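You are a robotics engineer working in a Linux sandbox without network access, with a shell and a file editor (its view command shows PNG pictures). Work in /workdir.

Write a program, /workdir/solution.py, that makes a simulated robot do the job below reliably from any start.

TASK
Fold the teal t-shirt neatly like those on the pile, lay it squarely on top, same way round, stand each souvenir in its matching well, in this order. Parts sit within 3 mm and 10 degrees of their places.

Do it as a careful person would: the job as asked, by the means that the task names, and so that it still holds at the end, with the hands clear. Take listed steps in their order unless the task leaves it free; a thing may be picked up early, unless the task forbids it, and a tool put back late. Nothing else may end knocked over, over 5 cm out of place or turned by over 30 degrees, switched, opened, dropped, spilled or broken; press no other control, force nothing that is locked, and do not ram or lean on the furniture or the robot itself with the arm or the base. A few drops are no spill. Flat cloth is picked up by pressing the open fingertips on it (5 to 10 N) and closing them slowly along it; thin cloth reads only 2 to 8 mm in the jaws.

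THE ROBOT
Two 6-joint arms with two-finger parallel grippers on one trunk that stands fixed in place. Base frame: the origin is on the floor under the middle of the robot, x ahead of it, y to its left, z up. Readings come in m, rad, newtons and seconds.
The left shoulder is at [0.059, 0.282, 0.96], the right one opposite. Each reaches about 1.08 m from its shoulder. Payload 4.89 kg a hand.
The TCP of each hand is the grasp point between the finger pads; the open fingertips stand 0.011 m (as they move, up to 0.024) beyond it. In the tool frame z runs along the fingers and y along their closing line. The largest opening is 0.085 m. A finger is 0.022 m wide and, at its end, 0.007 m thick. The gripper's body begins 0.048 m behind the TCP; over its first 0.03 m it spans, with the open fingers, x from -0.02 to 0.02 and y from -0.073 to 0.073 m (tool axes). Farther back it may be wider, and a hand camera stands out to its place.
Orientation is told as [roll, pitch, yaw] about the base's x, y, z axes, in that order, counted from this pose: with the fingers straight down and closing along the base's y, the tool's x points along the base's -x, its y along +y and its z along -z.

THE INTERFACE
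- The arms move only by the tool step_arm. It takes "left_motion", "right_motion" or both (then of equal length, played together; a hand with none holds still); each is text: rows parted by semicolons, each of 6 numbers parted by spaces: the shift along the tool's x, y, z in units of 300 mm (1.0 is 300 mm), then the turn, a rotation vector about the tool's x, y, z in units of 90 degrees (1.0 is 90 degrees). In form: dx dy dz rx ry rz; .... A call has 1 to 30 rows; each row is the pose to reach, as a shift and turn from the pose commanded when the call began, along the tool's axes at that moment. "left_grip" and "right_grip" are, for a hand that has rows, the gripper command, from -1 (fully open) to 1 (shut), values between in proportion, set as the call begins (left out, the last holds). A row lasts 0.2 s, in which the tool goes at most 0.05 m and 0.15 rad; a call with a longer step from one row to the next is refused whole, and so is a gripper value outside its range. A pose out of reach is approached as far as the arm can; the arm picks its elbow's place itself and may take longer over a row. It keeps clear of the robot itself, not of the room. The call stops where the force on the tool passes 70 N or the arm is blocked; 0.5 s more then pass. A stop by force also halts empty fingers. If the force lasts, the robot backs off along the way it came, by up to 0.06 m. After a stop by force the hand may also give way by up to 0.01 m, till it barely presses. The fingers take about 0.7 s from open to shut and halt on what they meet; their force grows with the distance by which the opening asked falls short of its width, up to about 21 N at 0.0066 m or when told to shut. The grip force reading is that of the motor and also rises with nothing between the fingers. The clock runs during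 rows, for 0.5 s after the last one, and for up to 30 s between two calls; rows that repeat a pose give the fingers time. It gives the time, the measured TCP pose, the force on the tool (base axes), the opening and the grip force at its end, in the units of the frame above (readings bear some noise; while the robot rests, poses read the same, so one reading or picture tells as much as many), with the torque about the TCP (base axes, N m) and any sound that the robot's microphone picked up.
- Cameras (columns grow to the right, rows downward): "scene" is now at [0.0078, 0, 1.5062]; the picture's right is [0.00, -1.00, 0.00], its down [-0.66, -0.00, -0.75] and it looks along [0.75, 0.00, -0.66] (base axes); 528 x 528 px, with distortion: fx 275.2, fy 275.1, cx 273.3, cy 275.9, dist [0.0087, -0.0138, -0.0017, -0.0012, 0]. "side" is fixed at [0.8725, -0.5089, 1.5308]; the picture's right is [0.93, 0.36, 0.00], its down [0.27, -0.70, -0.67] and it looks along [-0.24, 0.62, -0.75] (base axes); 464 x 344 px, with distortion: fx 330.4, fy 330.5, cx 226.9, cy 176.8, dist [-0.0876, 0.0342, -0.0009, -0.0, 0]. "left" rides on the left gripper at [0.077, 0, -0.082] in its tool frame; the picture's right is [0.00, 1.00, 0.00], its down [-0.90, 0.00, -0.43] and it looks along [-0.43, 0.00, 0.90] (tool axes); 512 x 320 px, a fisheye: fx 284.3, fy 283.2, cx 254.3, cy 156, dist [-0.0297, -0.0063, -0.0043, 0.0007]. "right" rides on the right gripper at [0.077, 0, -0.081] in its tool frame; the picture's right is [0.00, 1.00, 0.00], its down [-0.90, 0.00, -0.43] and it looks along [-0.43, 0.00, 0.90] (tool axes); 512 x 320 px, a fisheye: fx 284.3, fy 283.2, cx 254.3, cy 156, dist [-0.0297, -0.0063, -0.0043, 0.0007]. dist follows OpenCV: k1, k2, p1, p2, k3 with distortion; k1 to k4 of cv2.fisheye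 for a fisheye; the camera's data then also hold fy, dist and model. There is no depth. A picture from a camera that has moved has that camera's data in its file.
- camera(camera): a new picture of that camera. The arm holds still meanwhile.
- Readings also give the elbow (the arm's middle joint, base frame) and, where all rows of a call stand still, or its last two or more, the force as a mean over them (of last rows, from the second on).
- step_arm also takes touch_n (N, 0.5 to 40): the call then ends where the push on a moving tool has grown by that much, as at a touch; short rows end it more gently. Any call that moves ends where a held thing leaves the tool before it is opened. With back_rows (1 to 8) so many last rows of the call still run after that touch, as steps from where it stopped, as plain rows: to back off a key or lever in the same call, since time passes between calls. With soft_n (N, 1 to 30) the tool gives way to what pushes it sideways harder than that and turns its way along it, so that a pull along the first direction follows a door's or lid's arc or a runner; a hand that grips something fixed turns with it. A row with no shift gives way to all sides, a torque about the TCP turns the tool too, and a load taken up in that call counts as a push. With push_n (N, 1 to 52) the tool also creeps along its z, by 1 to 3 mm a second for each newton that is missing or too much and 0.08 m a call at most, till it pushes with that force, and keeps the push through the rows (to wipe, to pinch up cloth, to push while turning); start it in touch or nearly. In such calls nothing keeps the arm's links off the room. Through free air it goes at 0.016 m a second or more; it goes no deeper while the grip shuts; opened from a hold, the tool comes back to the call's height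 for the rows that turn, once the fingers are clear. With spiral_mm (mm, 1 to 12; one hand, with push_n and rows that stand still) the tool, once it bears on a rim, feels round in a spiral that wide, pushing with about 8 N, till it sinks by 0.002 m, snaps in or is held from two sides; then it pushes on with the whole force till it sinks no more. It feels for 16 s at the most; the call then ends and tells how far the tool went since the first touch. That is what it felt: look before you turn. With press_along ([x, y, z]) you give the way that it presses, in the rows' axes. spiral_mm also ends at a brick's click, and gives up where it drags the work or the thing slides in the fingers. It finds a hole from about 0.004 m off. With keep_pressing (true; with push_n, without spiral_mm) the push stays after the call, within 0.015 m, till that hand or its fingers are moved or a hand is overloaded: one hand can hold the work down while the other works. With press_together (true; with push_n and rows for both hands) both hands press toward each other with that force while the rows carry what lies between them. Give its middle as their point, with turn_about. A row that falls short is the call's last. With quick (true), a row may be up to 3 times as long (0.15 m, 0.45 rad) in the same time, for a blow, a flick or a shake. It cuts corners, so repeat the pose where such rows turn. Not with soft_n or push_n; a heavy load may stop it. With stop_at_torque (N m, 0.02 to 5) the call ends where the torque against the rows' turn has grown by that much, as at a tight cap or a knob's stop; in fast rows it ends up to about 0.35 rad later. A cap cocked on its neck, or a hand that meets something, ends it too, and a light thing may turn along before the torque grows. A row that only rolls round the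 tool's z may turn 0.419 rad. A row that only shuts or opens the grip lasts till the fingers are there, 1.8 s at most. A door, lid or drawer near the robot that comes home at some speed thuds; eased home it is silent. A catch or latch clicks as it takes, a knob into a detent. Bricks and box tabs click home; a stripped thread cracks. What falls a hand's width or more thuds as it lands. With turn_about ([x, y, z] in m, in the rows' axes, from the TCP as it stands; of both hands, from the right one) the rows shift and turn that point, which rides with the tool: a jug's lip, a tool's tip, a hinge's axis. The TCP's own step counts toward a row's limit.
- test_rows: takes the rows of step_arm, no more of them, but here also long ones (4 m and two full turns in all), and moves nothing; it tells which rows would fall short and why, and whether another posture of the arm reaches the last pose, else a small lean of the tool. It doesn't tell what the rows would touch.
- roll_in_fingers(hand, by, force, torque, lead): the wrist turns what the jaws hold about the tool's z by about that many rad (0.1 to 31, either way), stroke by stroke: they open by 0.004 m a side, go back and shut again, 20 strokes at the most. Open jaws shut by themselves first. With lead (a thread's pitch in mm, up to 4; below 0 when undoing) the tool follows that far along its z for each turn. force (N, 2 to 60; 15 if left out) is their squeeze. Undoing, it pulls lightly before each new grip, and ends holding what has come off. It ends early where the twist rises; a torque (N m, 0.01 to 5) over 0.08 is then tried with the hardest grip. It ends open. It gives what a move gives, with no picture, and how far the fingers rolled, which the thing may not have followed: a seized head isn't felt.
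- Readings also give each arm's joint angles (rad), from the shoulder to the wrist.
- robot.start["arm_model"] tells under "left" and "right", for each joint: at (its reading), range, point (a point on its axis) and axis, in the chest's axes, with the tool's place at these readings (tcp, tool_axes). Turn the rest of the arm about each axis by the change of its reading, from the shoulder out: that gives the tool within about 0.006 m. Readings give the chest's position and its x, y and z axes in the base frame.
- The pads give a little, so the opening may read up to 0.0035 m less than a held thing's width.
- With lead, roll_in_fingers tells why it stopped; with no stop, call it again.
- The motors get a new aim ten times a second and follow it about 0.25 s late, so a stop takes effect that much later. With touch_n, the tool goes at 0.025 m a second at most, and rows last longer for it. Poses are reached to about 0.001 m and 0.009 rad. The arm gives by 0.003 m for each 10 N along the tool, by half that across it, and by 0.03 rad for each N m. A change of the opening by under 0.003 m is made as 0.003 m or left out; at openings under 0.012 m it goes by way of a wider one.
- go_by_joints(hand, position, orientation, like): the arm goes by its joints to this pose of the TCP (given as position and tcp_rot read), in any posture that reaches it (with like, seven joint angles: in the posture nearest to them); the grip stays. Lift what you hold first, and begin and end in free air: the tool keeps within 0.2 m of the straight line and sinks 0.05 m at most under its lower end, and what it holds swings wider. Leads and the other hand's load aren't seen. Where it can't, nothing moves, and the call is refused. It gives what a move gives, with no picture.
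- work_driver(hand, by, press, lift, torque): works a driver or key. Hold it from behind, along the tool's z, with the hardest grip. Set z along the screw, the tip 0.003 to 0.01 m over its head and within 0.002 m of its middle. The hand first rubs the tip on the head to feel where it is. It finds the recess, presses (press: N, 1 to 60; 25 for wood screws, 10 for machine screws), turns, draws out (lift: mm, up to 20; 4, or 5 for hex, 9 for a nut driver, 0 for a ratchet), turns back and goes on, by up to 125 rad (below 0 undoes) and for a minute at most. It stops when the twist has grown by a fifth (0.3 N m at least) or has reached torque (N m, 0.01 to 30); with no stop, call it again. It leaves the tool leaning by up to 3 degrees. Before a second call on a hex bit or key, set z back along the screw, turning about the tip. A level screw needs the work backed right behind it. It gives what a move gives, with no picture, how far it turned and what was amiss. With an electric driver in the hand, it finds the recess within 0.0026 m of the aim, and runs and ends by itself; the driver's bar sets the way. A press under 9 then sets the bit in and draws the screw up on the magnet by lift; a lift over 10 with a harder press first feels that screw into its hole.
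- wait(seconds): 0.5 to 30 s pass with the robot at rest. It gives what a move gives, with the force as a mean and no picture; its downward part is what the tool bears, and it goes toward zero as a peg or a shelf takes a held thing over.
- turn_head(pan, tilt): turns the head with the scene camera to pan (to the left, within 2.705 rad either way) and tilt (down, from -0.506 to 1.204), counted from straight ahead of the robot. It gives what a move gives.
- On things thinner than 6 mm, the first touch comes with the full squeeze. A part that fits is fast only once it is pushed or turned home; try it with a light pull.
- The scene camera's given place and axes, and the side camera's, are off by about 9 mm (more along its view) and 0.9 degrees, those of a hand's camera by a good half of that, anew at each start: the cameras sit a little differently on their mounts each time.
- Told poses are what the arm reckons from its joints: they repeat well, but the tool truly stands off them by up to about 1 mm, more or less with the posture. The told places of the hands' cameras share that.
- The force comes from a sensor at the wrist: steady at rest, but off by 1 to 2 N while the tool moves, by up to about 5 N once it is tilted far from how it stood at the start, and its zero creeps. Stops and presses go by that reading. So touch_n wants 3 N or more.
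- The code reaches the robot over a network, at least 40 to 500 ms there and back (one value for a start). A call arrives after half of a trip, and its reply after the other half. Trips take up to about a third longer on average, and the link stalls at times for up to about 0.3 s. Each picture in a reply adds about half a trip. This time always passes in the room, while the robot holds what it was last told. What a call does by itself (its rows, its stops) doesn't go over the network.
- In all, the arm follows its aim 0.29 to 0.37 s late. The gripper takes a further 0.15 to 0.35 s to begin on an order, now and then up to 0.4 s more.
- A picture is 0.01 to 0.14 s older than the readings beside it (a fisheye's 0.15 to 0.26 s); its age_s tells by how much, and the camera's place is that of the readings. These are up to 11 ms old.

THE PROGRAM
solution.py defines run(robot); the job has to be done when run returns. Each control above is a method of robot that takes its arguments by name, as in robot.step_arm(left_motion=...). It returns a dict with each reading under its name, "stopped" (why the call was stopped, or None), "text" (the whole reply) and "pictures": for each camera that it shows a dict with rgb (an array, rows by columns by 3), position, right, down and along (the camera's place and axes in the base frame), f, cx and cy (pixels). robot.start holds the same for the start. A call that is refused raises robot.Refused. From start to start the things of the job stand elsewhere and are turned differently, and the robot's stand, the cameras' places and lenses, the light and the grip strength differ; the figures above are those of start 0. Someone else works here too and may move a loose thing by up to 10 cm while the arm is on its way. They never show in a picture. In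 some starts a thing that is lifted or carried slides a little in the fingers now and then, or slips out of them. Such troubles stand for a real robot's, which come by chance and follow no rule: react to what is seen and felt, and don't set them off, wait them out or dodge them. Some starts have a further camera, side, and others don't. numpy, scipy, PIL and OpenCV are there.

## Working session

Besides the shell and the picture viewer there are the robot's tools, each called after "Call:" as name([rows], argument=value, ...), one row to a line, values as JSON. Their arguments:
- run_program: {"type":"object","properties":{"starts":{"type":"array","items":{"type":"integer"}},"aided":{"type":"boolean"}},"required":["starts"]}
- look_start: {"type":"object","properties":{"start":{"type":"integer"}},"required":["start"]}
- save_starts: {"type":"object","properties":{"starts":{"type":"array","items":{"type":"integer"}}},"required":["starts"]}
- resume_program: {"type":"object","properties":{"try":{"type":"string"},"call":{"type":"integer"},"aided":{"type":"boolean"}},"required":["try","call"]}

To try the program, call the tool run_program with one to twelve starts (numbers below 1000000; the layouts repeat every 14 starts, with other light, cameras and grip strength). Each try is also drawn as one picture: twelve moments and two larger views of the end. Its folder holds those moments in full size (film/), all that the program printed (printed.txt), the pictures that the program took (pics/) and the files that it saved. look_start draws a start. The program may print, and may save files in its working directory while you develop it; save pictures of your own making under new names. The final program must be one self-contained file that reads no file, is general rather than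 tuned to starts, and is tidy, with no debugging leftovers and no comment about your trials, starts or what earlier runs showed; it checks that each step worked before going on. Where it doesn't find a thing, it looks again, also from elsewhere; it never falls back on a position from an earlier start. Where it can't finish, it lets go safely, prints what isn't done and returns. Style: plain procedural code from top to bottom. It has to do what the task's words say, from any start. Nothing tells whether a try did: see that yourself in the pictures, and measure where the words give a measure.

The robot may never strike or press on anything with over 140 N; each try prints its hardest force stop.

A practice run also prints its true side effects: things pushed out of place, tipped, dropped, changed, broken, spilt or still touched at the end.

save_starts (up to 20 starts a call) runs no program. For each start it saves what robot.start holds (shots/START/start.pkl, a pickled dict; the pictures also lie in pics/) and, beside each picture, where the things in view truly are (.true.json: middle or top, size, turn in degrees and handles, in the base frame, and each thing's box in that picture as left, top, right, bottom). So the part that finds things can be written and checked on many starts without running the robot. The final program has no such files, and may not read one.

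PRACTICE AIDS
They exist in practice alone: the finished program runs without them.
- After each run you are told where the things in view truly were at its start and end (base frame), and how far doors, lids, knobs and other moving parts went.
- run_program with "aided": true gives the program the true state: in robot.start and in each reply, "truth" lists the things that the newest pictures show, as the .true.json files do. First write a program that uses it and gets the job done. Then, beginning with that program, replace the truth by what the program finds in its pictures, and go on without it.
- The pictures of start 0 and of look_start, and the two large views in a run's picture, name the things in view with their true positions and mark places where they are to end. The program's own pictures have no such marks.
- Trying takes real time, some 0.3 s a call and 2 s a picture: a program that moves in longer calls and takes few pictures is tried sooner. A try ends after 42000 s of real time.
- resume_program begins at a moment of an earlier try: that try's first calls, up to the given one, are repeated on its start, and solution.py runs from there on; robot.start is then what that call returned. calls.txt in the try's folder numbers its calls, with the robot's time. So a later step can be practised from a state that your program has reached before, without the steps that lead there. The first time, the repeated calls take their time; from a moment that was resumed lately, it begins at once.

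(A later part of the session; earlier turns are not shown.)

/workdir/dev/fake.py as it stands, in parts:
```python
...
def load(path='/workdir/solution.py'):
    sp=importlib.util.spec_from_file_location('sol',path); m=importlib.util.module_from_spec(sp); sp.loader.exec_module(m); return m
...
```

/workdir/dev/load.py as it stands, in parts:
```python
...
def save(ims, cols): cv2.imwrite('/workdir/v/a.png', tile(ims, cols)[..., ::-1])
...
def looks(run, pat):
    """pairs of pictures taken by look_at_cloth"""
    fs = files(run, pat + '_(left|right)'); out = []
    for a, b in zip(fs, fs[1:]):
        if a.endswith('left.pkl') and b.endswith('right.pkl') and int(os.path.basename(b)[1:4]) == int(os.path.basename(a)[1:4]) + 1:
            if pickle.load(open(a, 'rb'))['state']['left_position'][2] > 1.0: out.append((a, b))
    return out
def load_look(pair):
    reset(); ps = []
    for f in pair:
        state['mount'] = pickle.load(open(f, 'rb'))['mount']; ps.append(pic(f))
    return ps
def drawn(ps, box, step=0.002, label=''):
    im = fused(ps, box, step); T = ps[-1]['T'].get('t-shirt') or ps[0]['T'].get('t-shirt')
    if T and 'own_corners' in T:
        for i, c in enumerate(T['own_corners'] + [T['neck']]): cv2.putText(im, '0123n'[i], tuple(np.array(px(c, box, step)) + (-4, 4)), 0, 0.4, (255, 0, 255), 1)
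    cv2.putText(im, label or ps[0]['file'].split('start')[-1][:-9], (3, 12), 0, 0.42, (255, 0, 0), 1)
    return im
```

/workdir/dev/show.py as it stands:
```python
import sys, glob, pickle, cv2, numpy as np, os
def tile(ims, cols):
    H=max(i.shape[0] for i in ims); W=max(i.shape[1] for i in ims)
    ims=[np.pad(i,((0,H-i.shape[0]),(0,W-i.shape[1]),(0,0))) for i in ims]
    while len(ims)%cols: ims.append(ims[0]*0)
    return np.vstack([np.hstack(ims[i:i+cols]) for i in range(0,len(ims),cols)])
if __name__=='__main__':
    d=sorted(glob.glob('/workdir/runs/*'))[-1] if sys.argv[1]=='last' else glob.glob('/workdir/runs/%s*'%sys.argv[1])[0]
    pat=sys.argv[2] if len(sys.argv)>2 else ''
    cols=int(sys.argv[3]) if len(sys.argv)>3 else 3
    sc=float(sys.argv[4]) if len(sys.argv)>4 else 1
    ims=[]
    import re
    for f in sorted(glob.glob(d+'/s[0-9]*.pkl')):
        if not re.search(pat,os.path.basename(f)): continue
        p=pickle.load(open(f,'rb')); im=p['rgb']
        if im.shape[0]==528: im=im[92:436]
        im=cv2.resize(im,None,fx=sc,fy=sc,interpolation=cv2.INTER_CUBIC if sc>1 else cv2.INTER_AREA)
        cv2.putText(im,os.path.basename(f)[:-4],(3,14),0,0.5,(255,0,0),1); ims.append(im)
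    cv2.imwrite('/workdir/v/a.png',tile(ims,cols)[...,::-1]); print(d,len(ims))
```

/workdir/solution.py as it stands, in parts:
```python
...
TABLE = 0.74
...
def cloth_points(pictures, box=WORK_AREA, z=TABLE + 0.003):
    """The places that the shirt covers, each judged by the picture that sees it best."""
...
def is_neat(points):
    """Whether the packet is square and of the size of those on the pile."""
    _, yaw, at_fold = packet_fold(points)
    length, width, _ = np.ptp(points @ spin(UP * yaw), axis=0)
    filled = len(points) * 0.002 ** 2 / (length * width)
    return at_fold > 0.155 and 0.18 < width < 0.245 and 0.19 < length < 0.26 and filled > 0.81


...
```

View /tmp/a1.png

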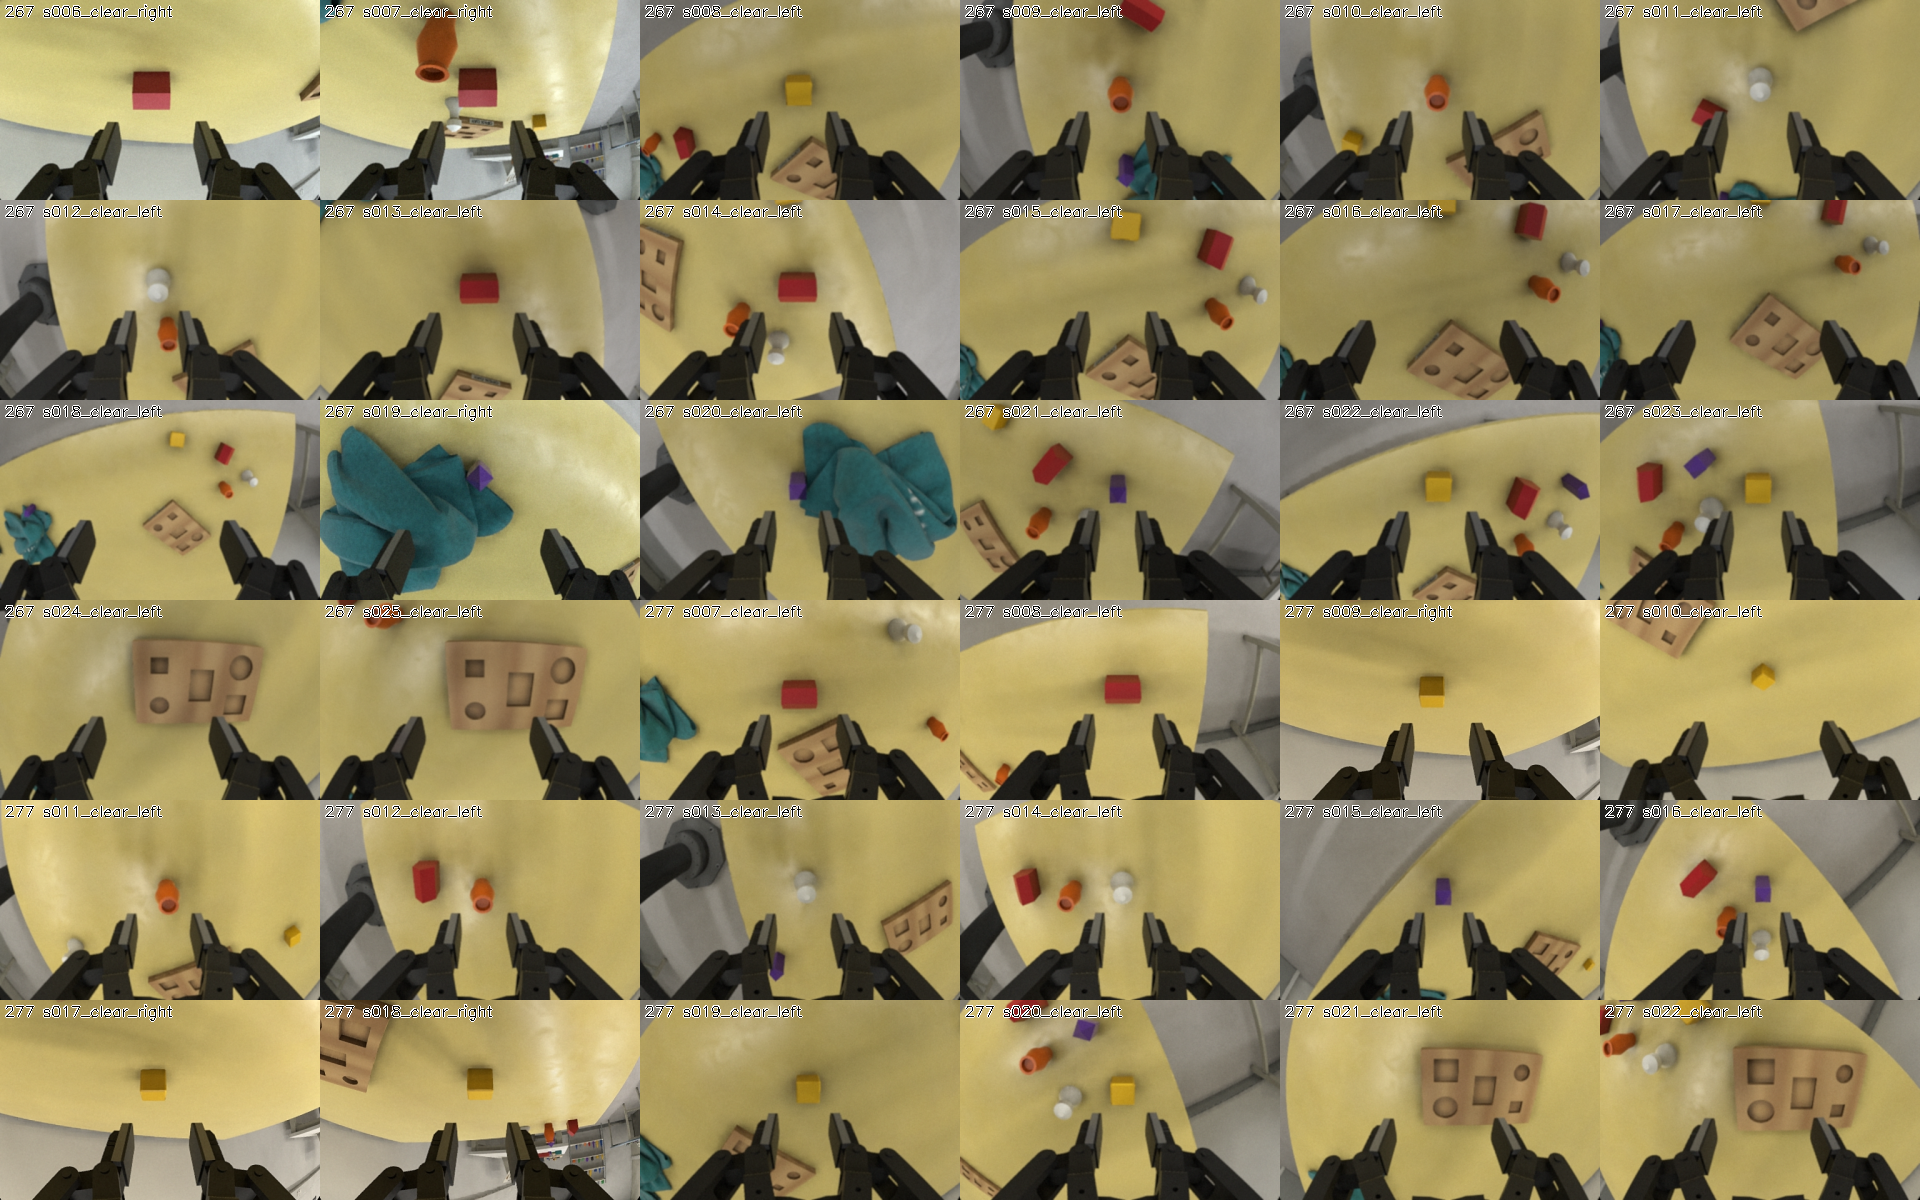

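View /tmp/a2.png

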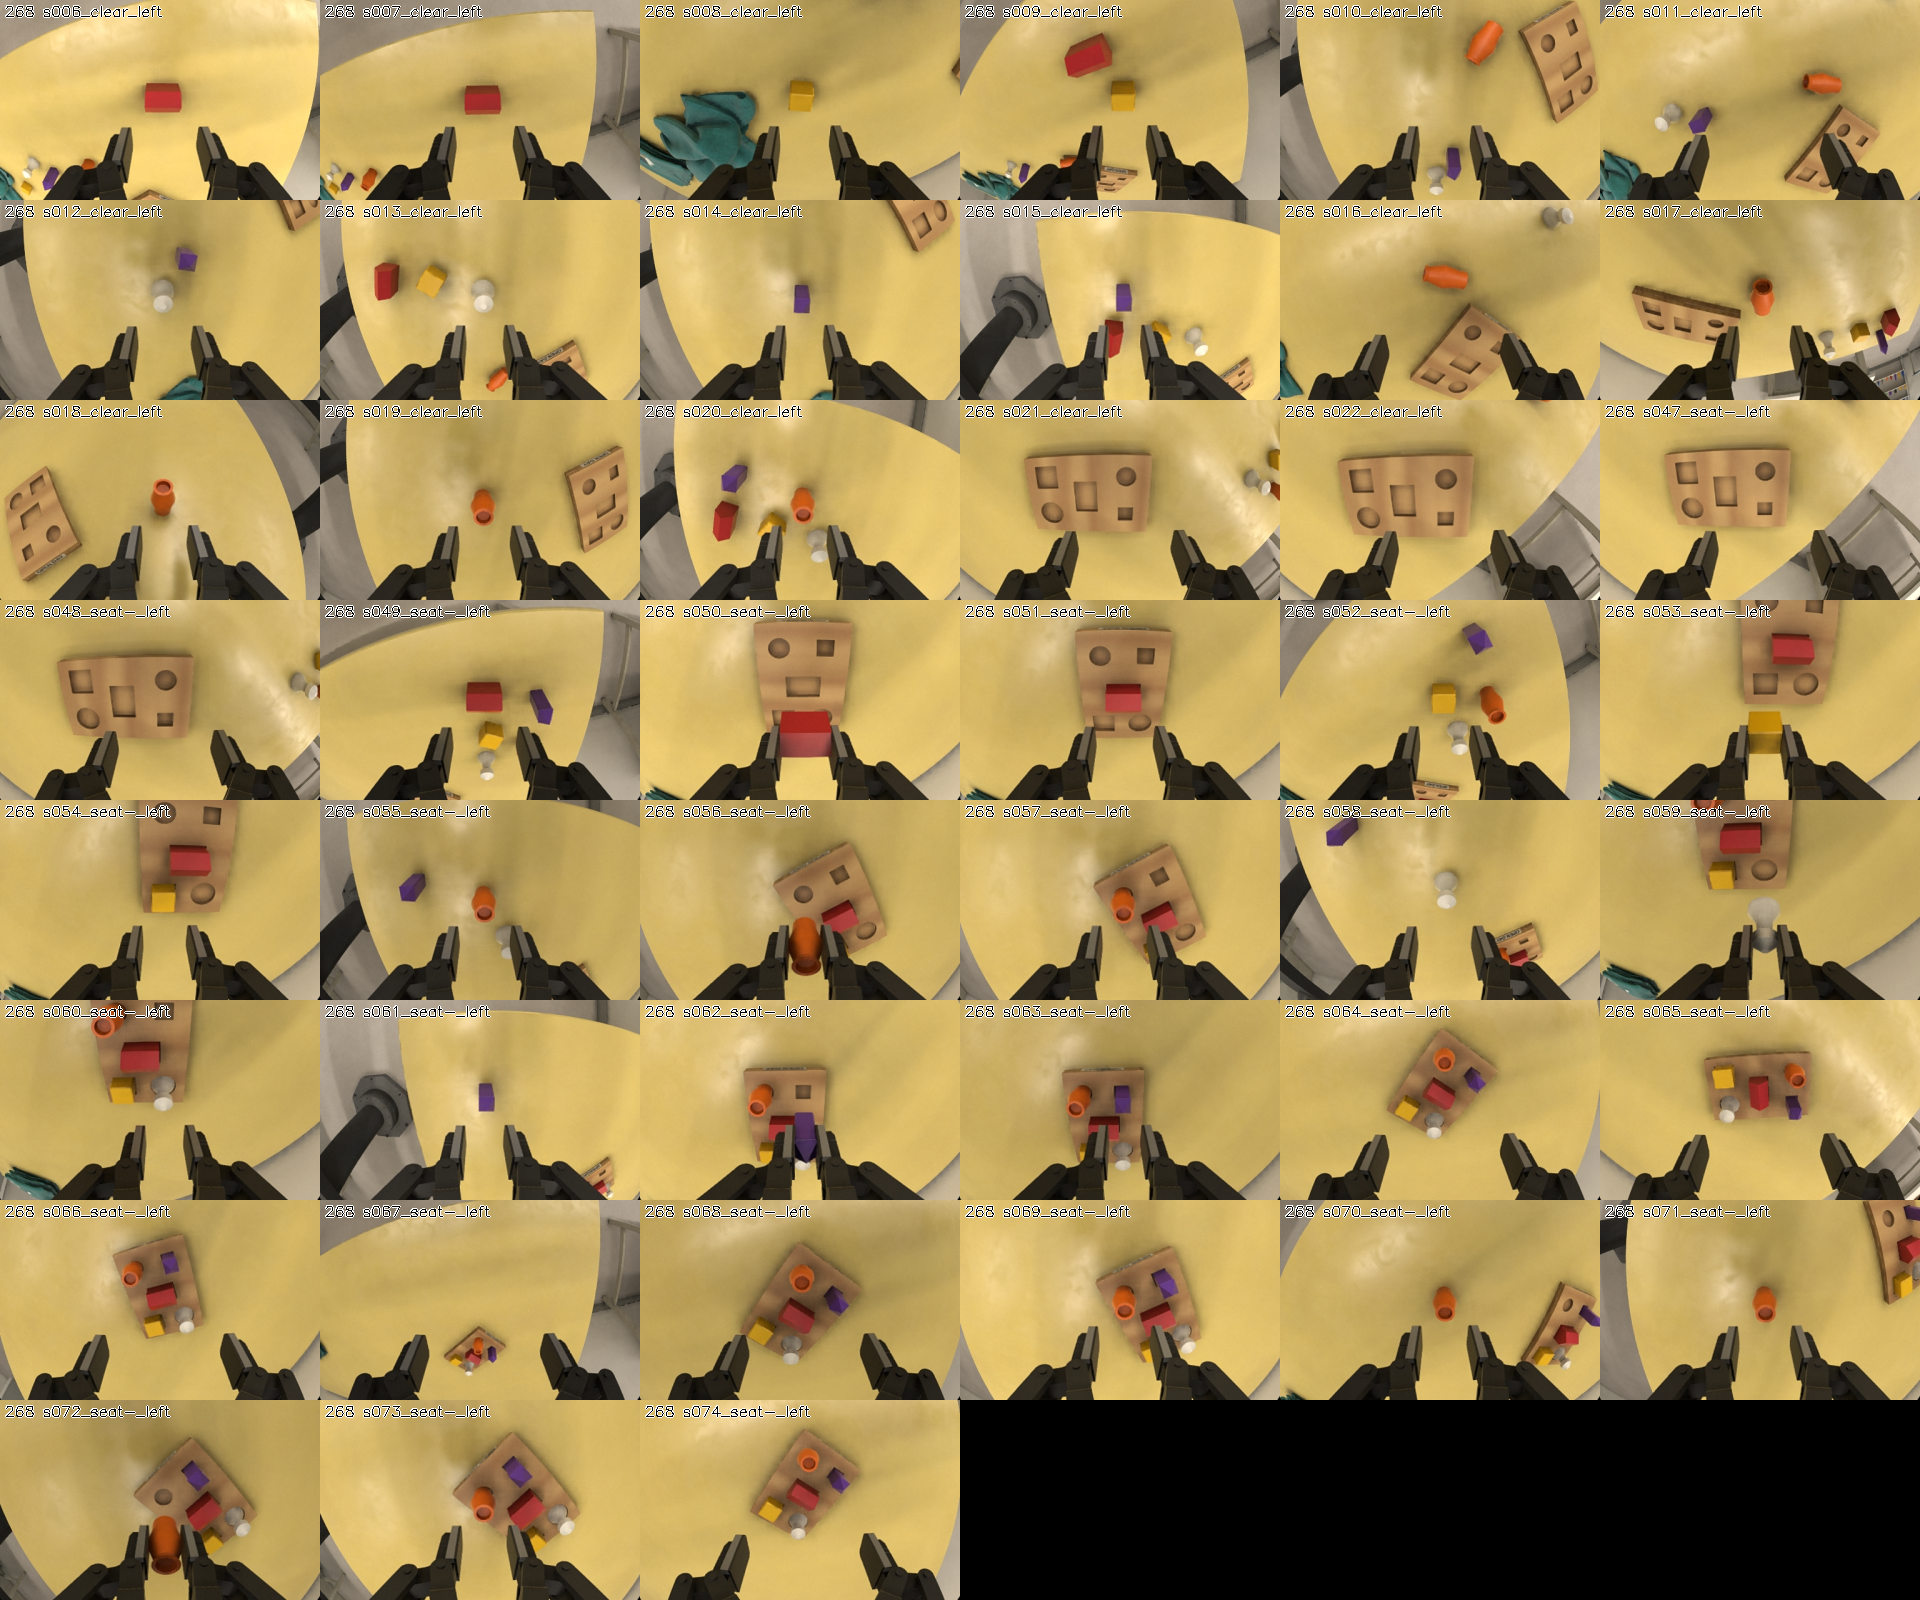

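View /tmp/a3.png

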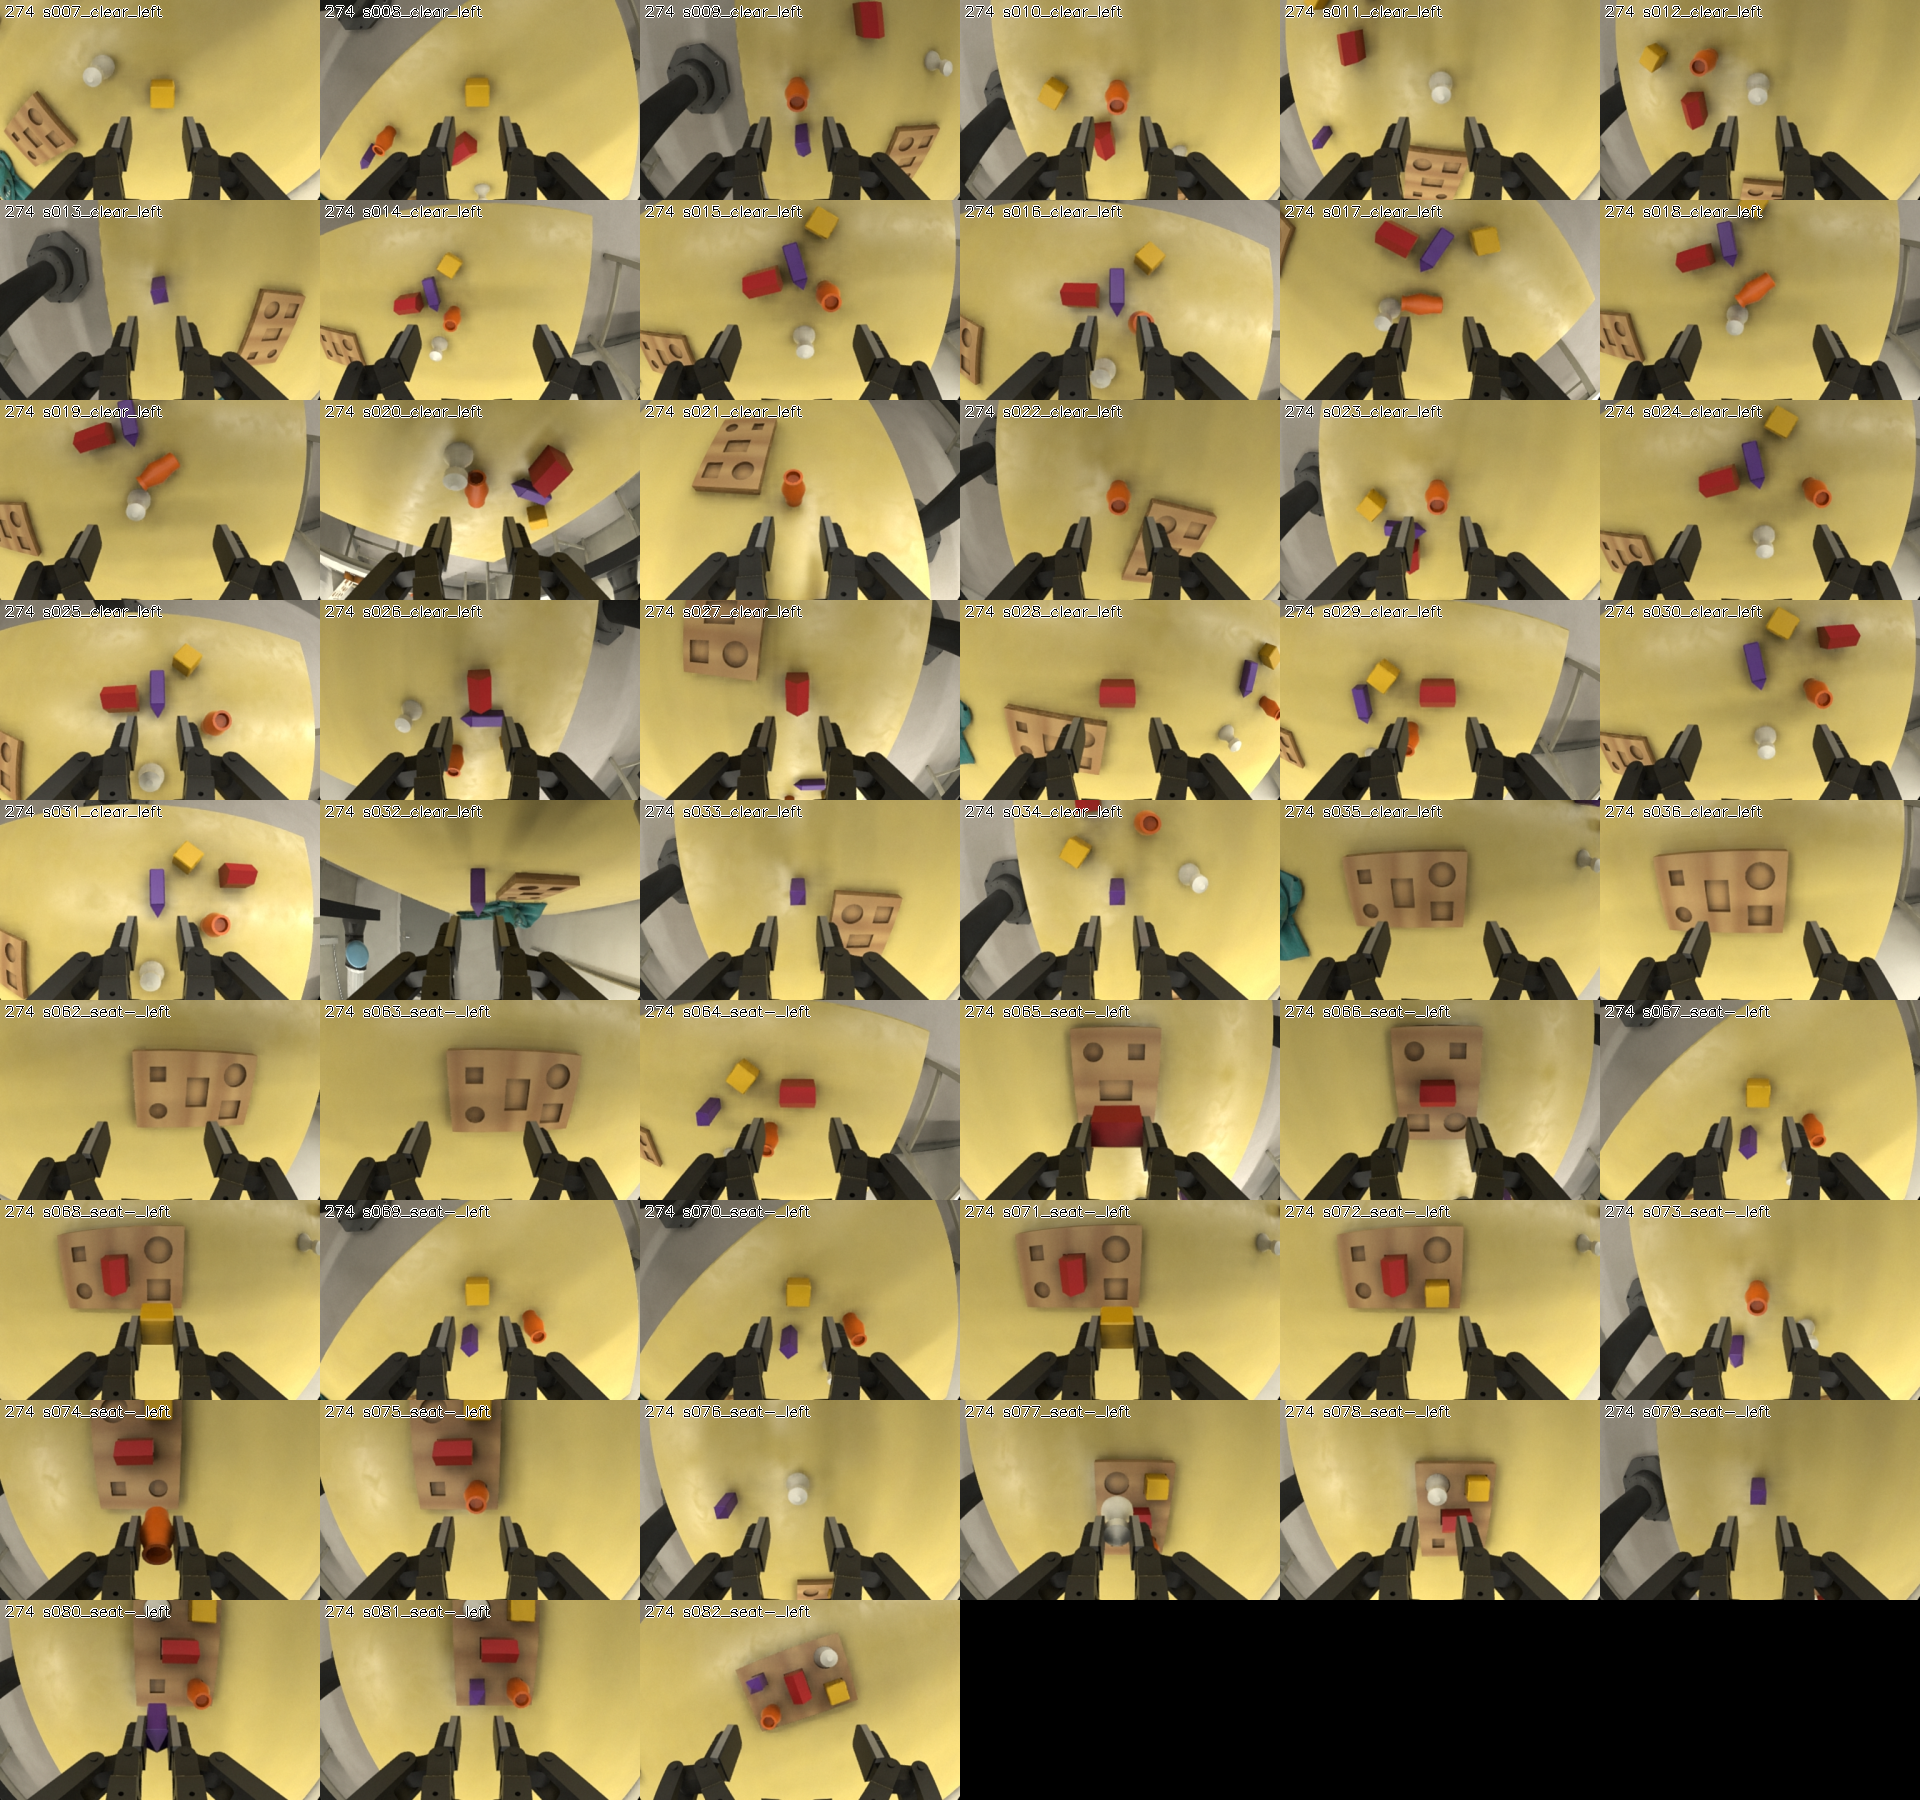

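View /tmp/a4.png

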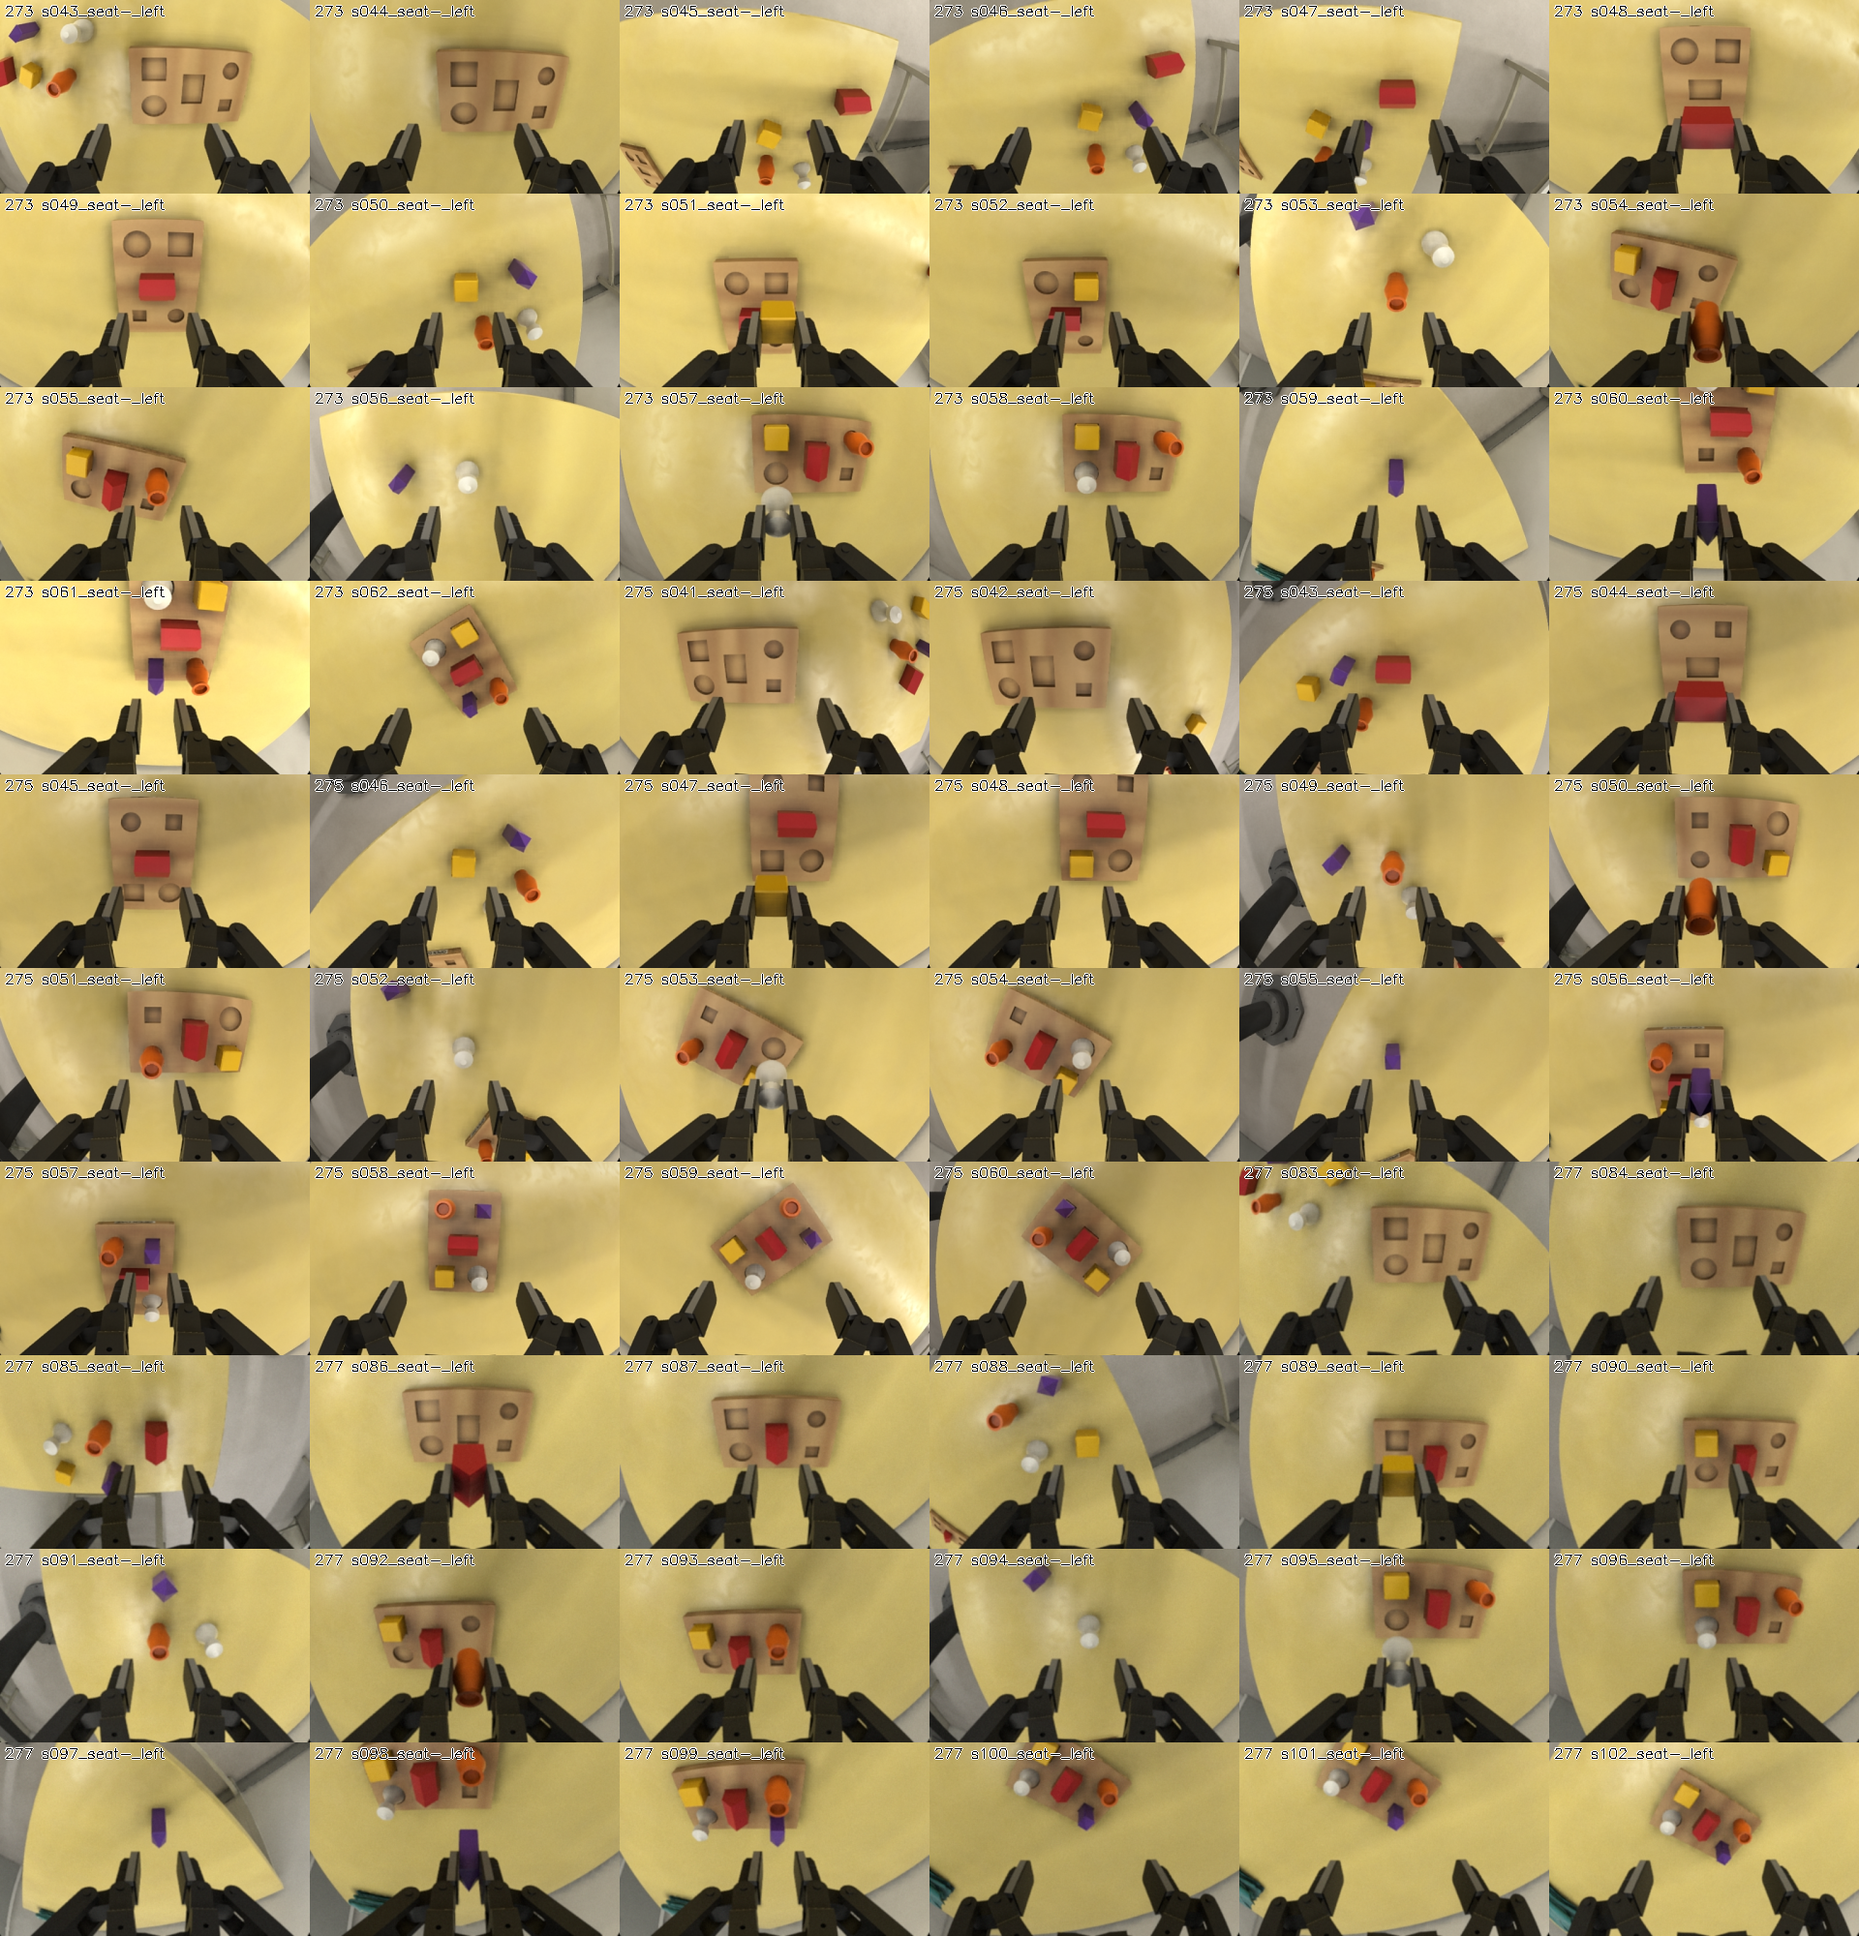

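```bash
cd /workdir; cat > dev/t82.py <<'E'
exec(open('/workdir/dev/load.py').read())
ims=[]; box=(0.46,1.16,-0.37,0.37)
for n,pat in ((272,'sides'),(277,'(sides|half|spread)'),(278,'(sides|half|spread)')):
    for pr in looks('043_start%d'%n,pat):
        ps=load_look(pr); ims.append(drawn(ps,box,0.003))
        if 'half' in pr[0]: print(n,pr[0][-18:],is_neat(cloth_points(ps,z=TABLE+0.012)))
save(ims,8)
E
python3 dev/t82.py; cmp solution.py runs/043_start278/solution.py && echo "delivered == tested"; grep -n -E 'pickle|open\(|imwrite|truth|#D|start [0-9]|trial run' solution.py; grep -n 'print(' solution.py
```

```text
277 s040_half_left.pkl False
277 s075_half_left.pkl True
278 s036_half_left.pkl False
278 s092_half_left.pkl True
delivered == tested
1573:def shows_print(pictures, points):
1601:        if shows_print(pictures, points):
1867:        print('Not done: the shirt and the souvenirs;', trouble)
1883:            print('Not done:', what + ';', trouble)
```

View /workdir/v/a.png

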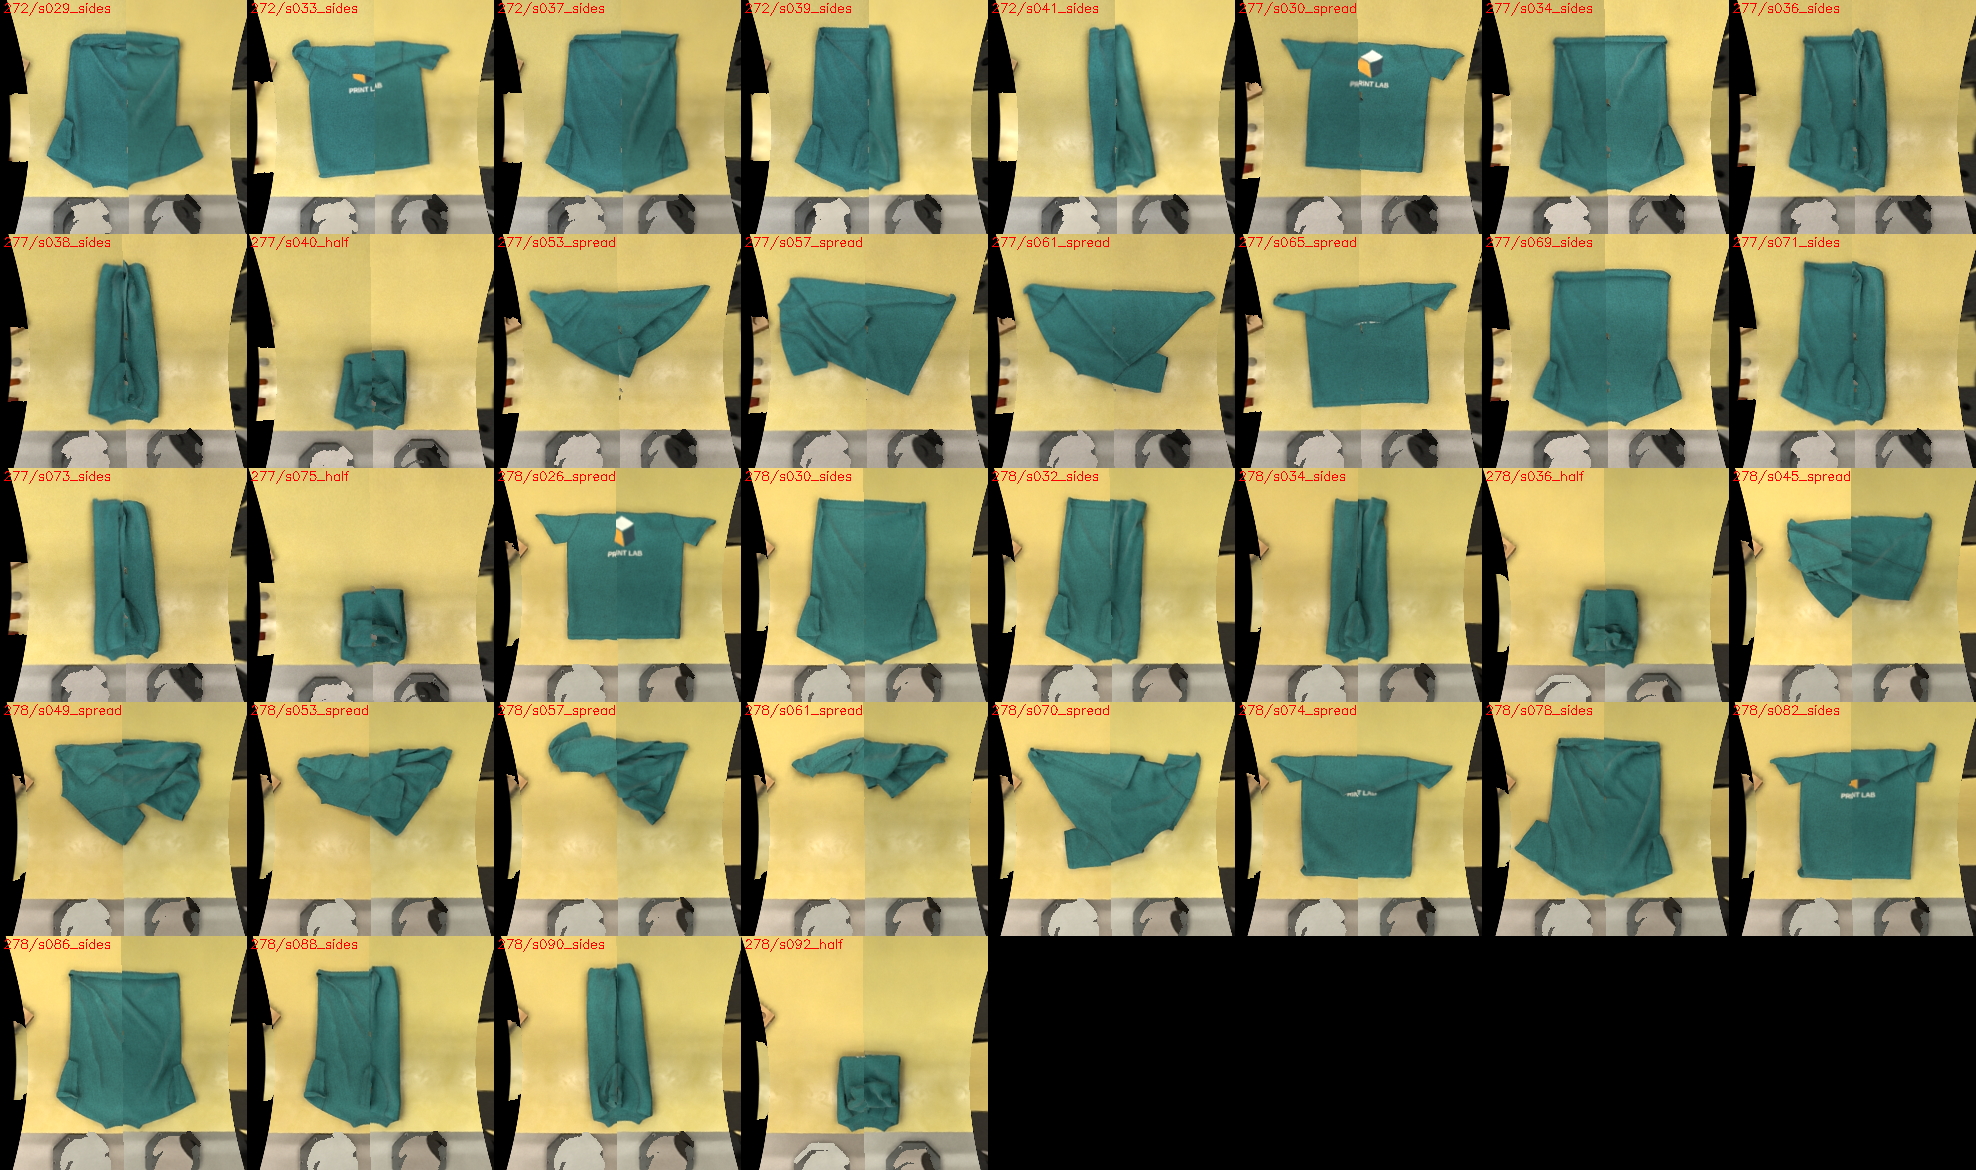

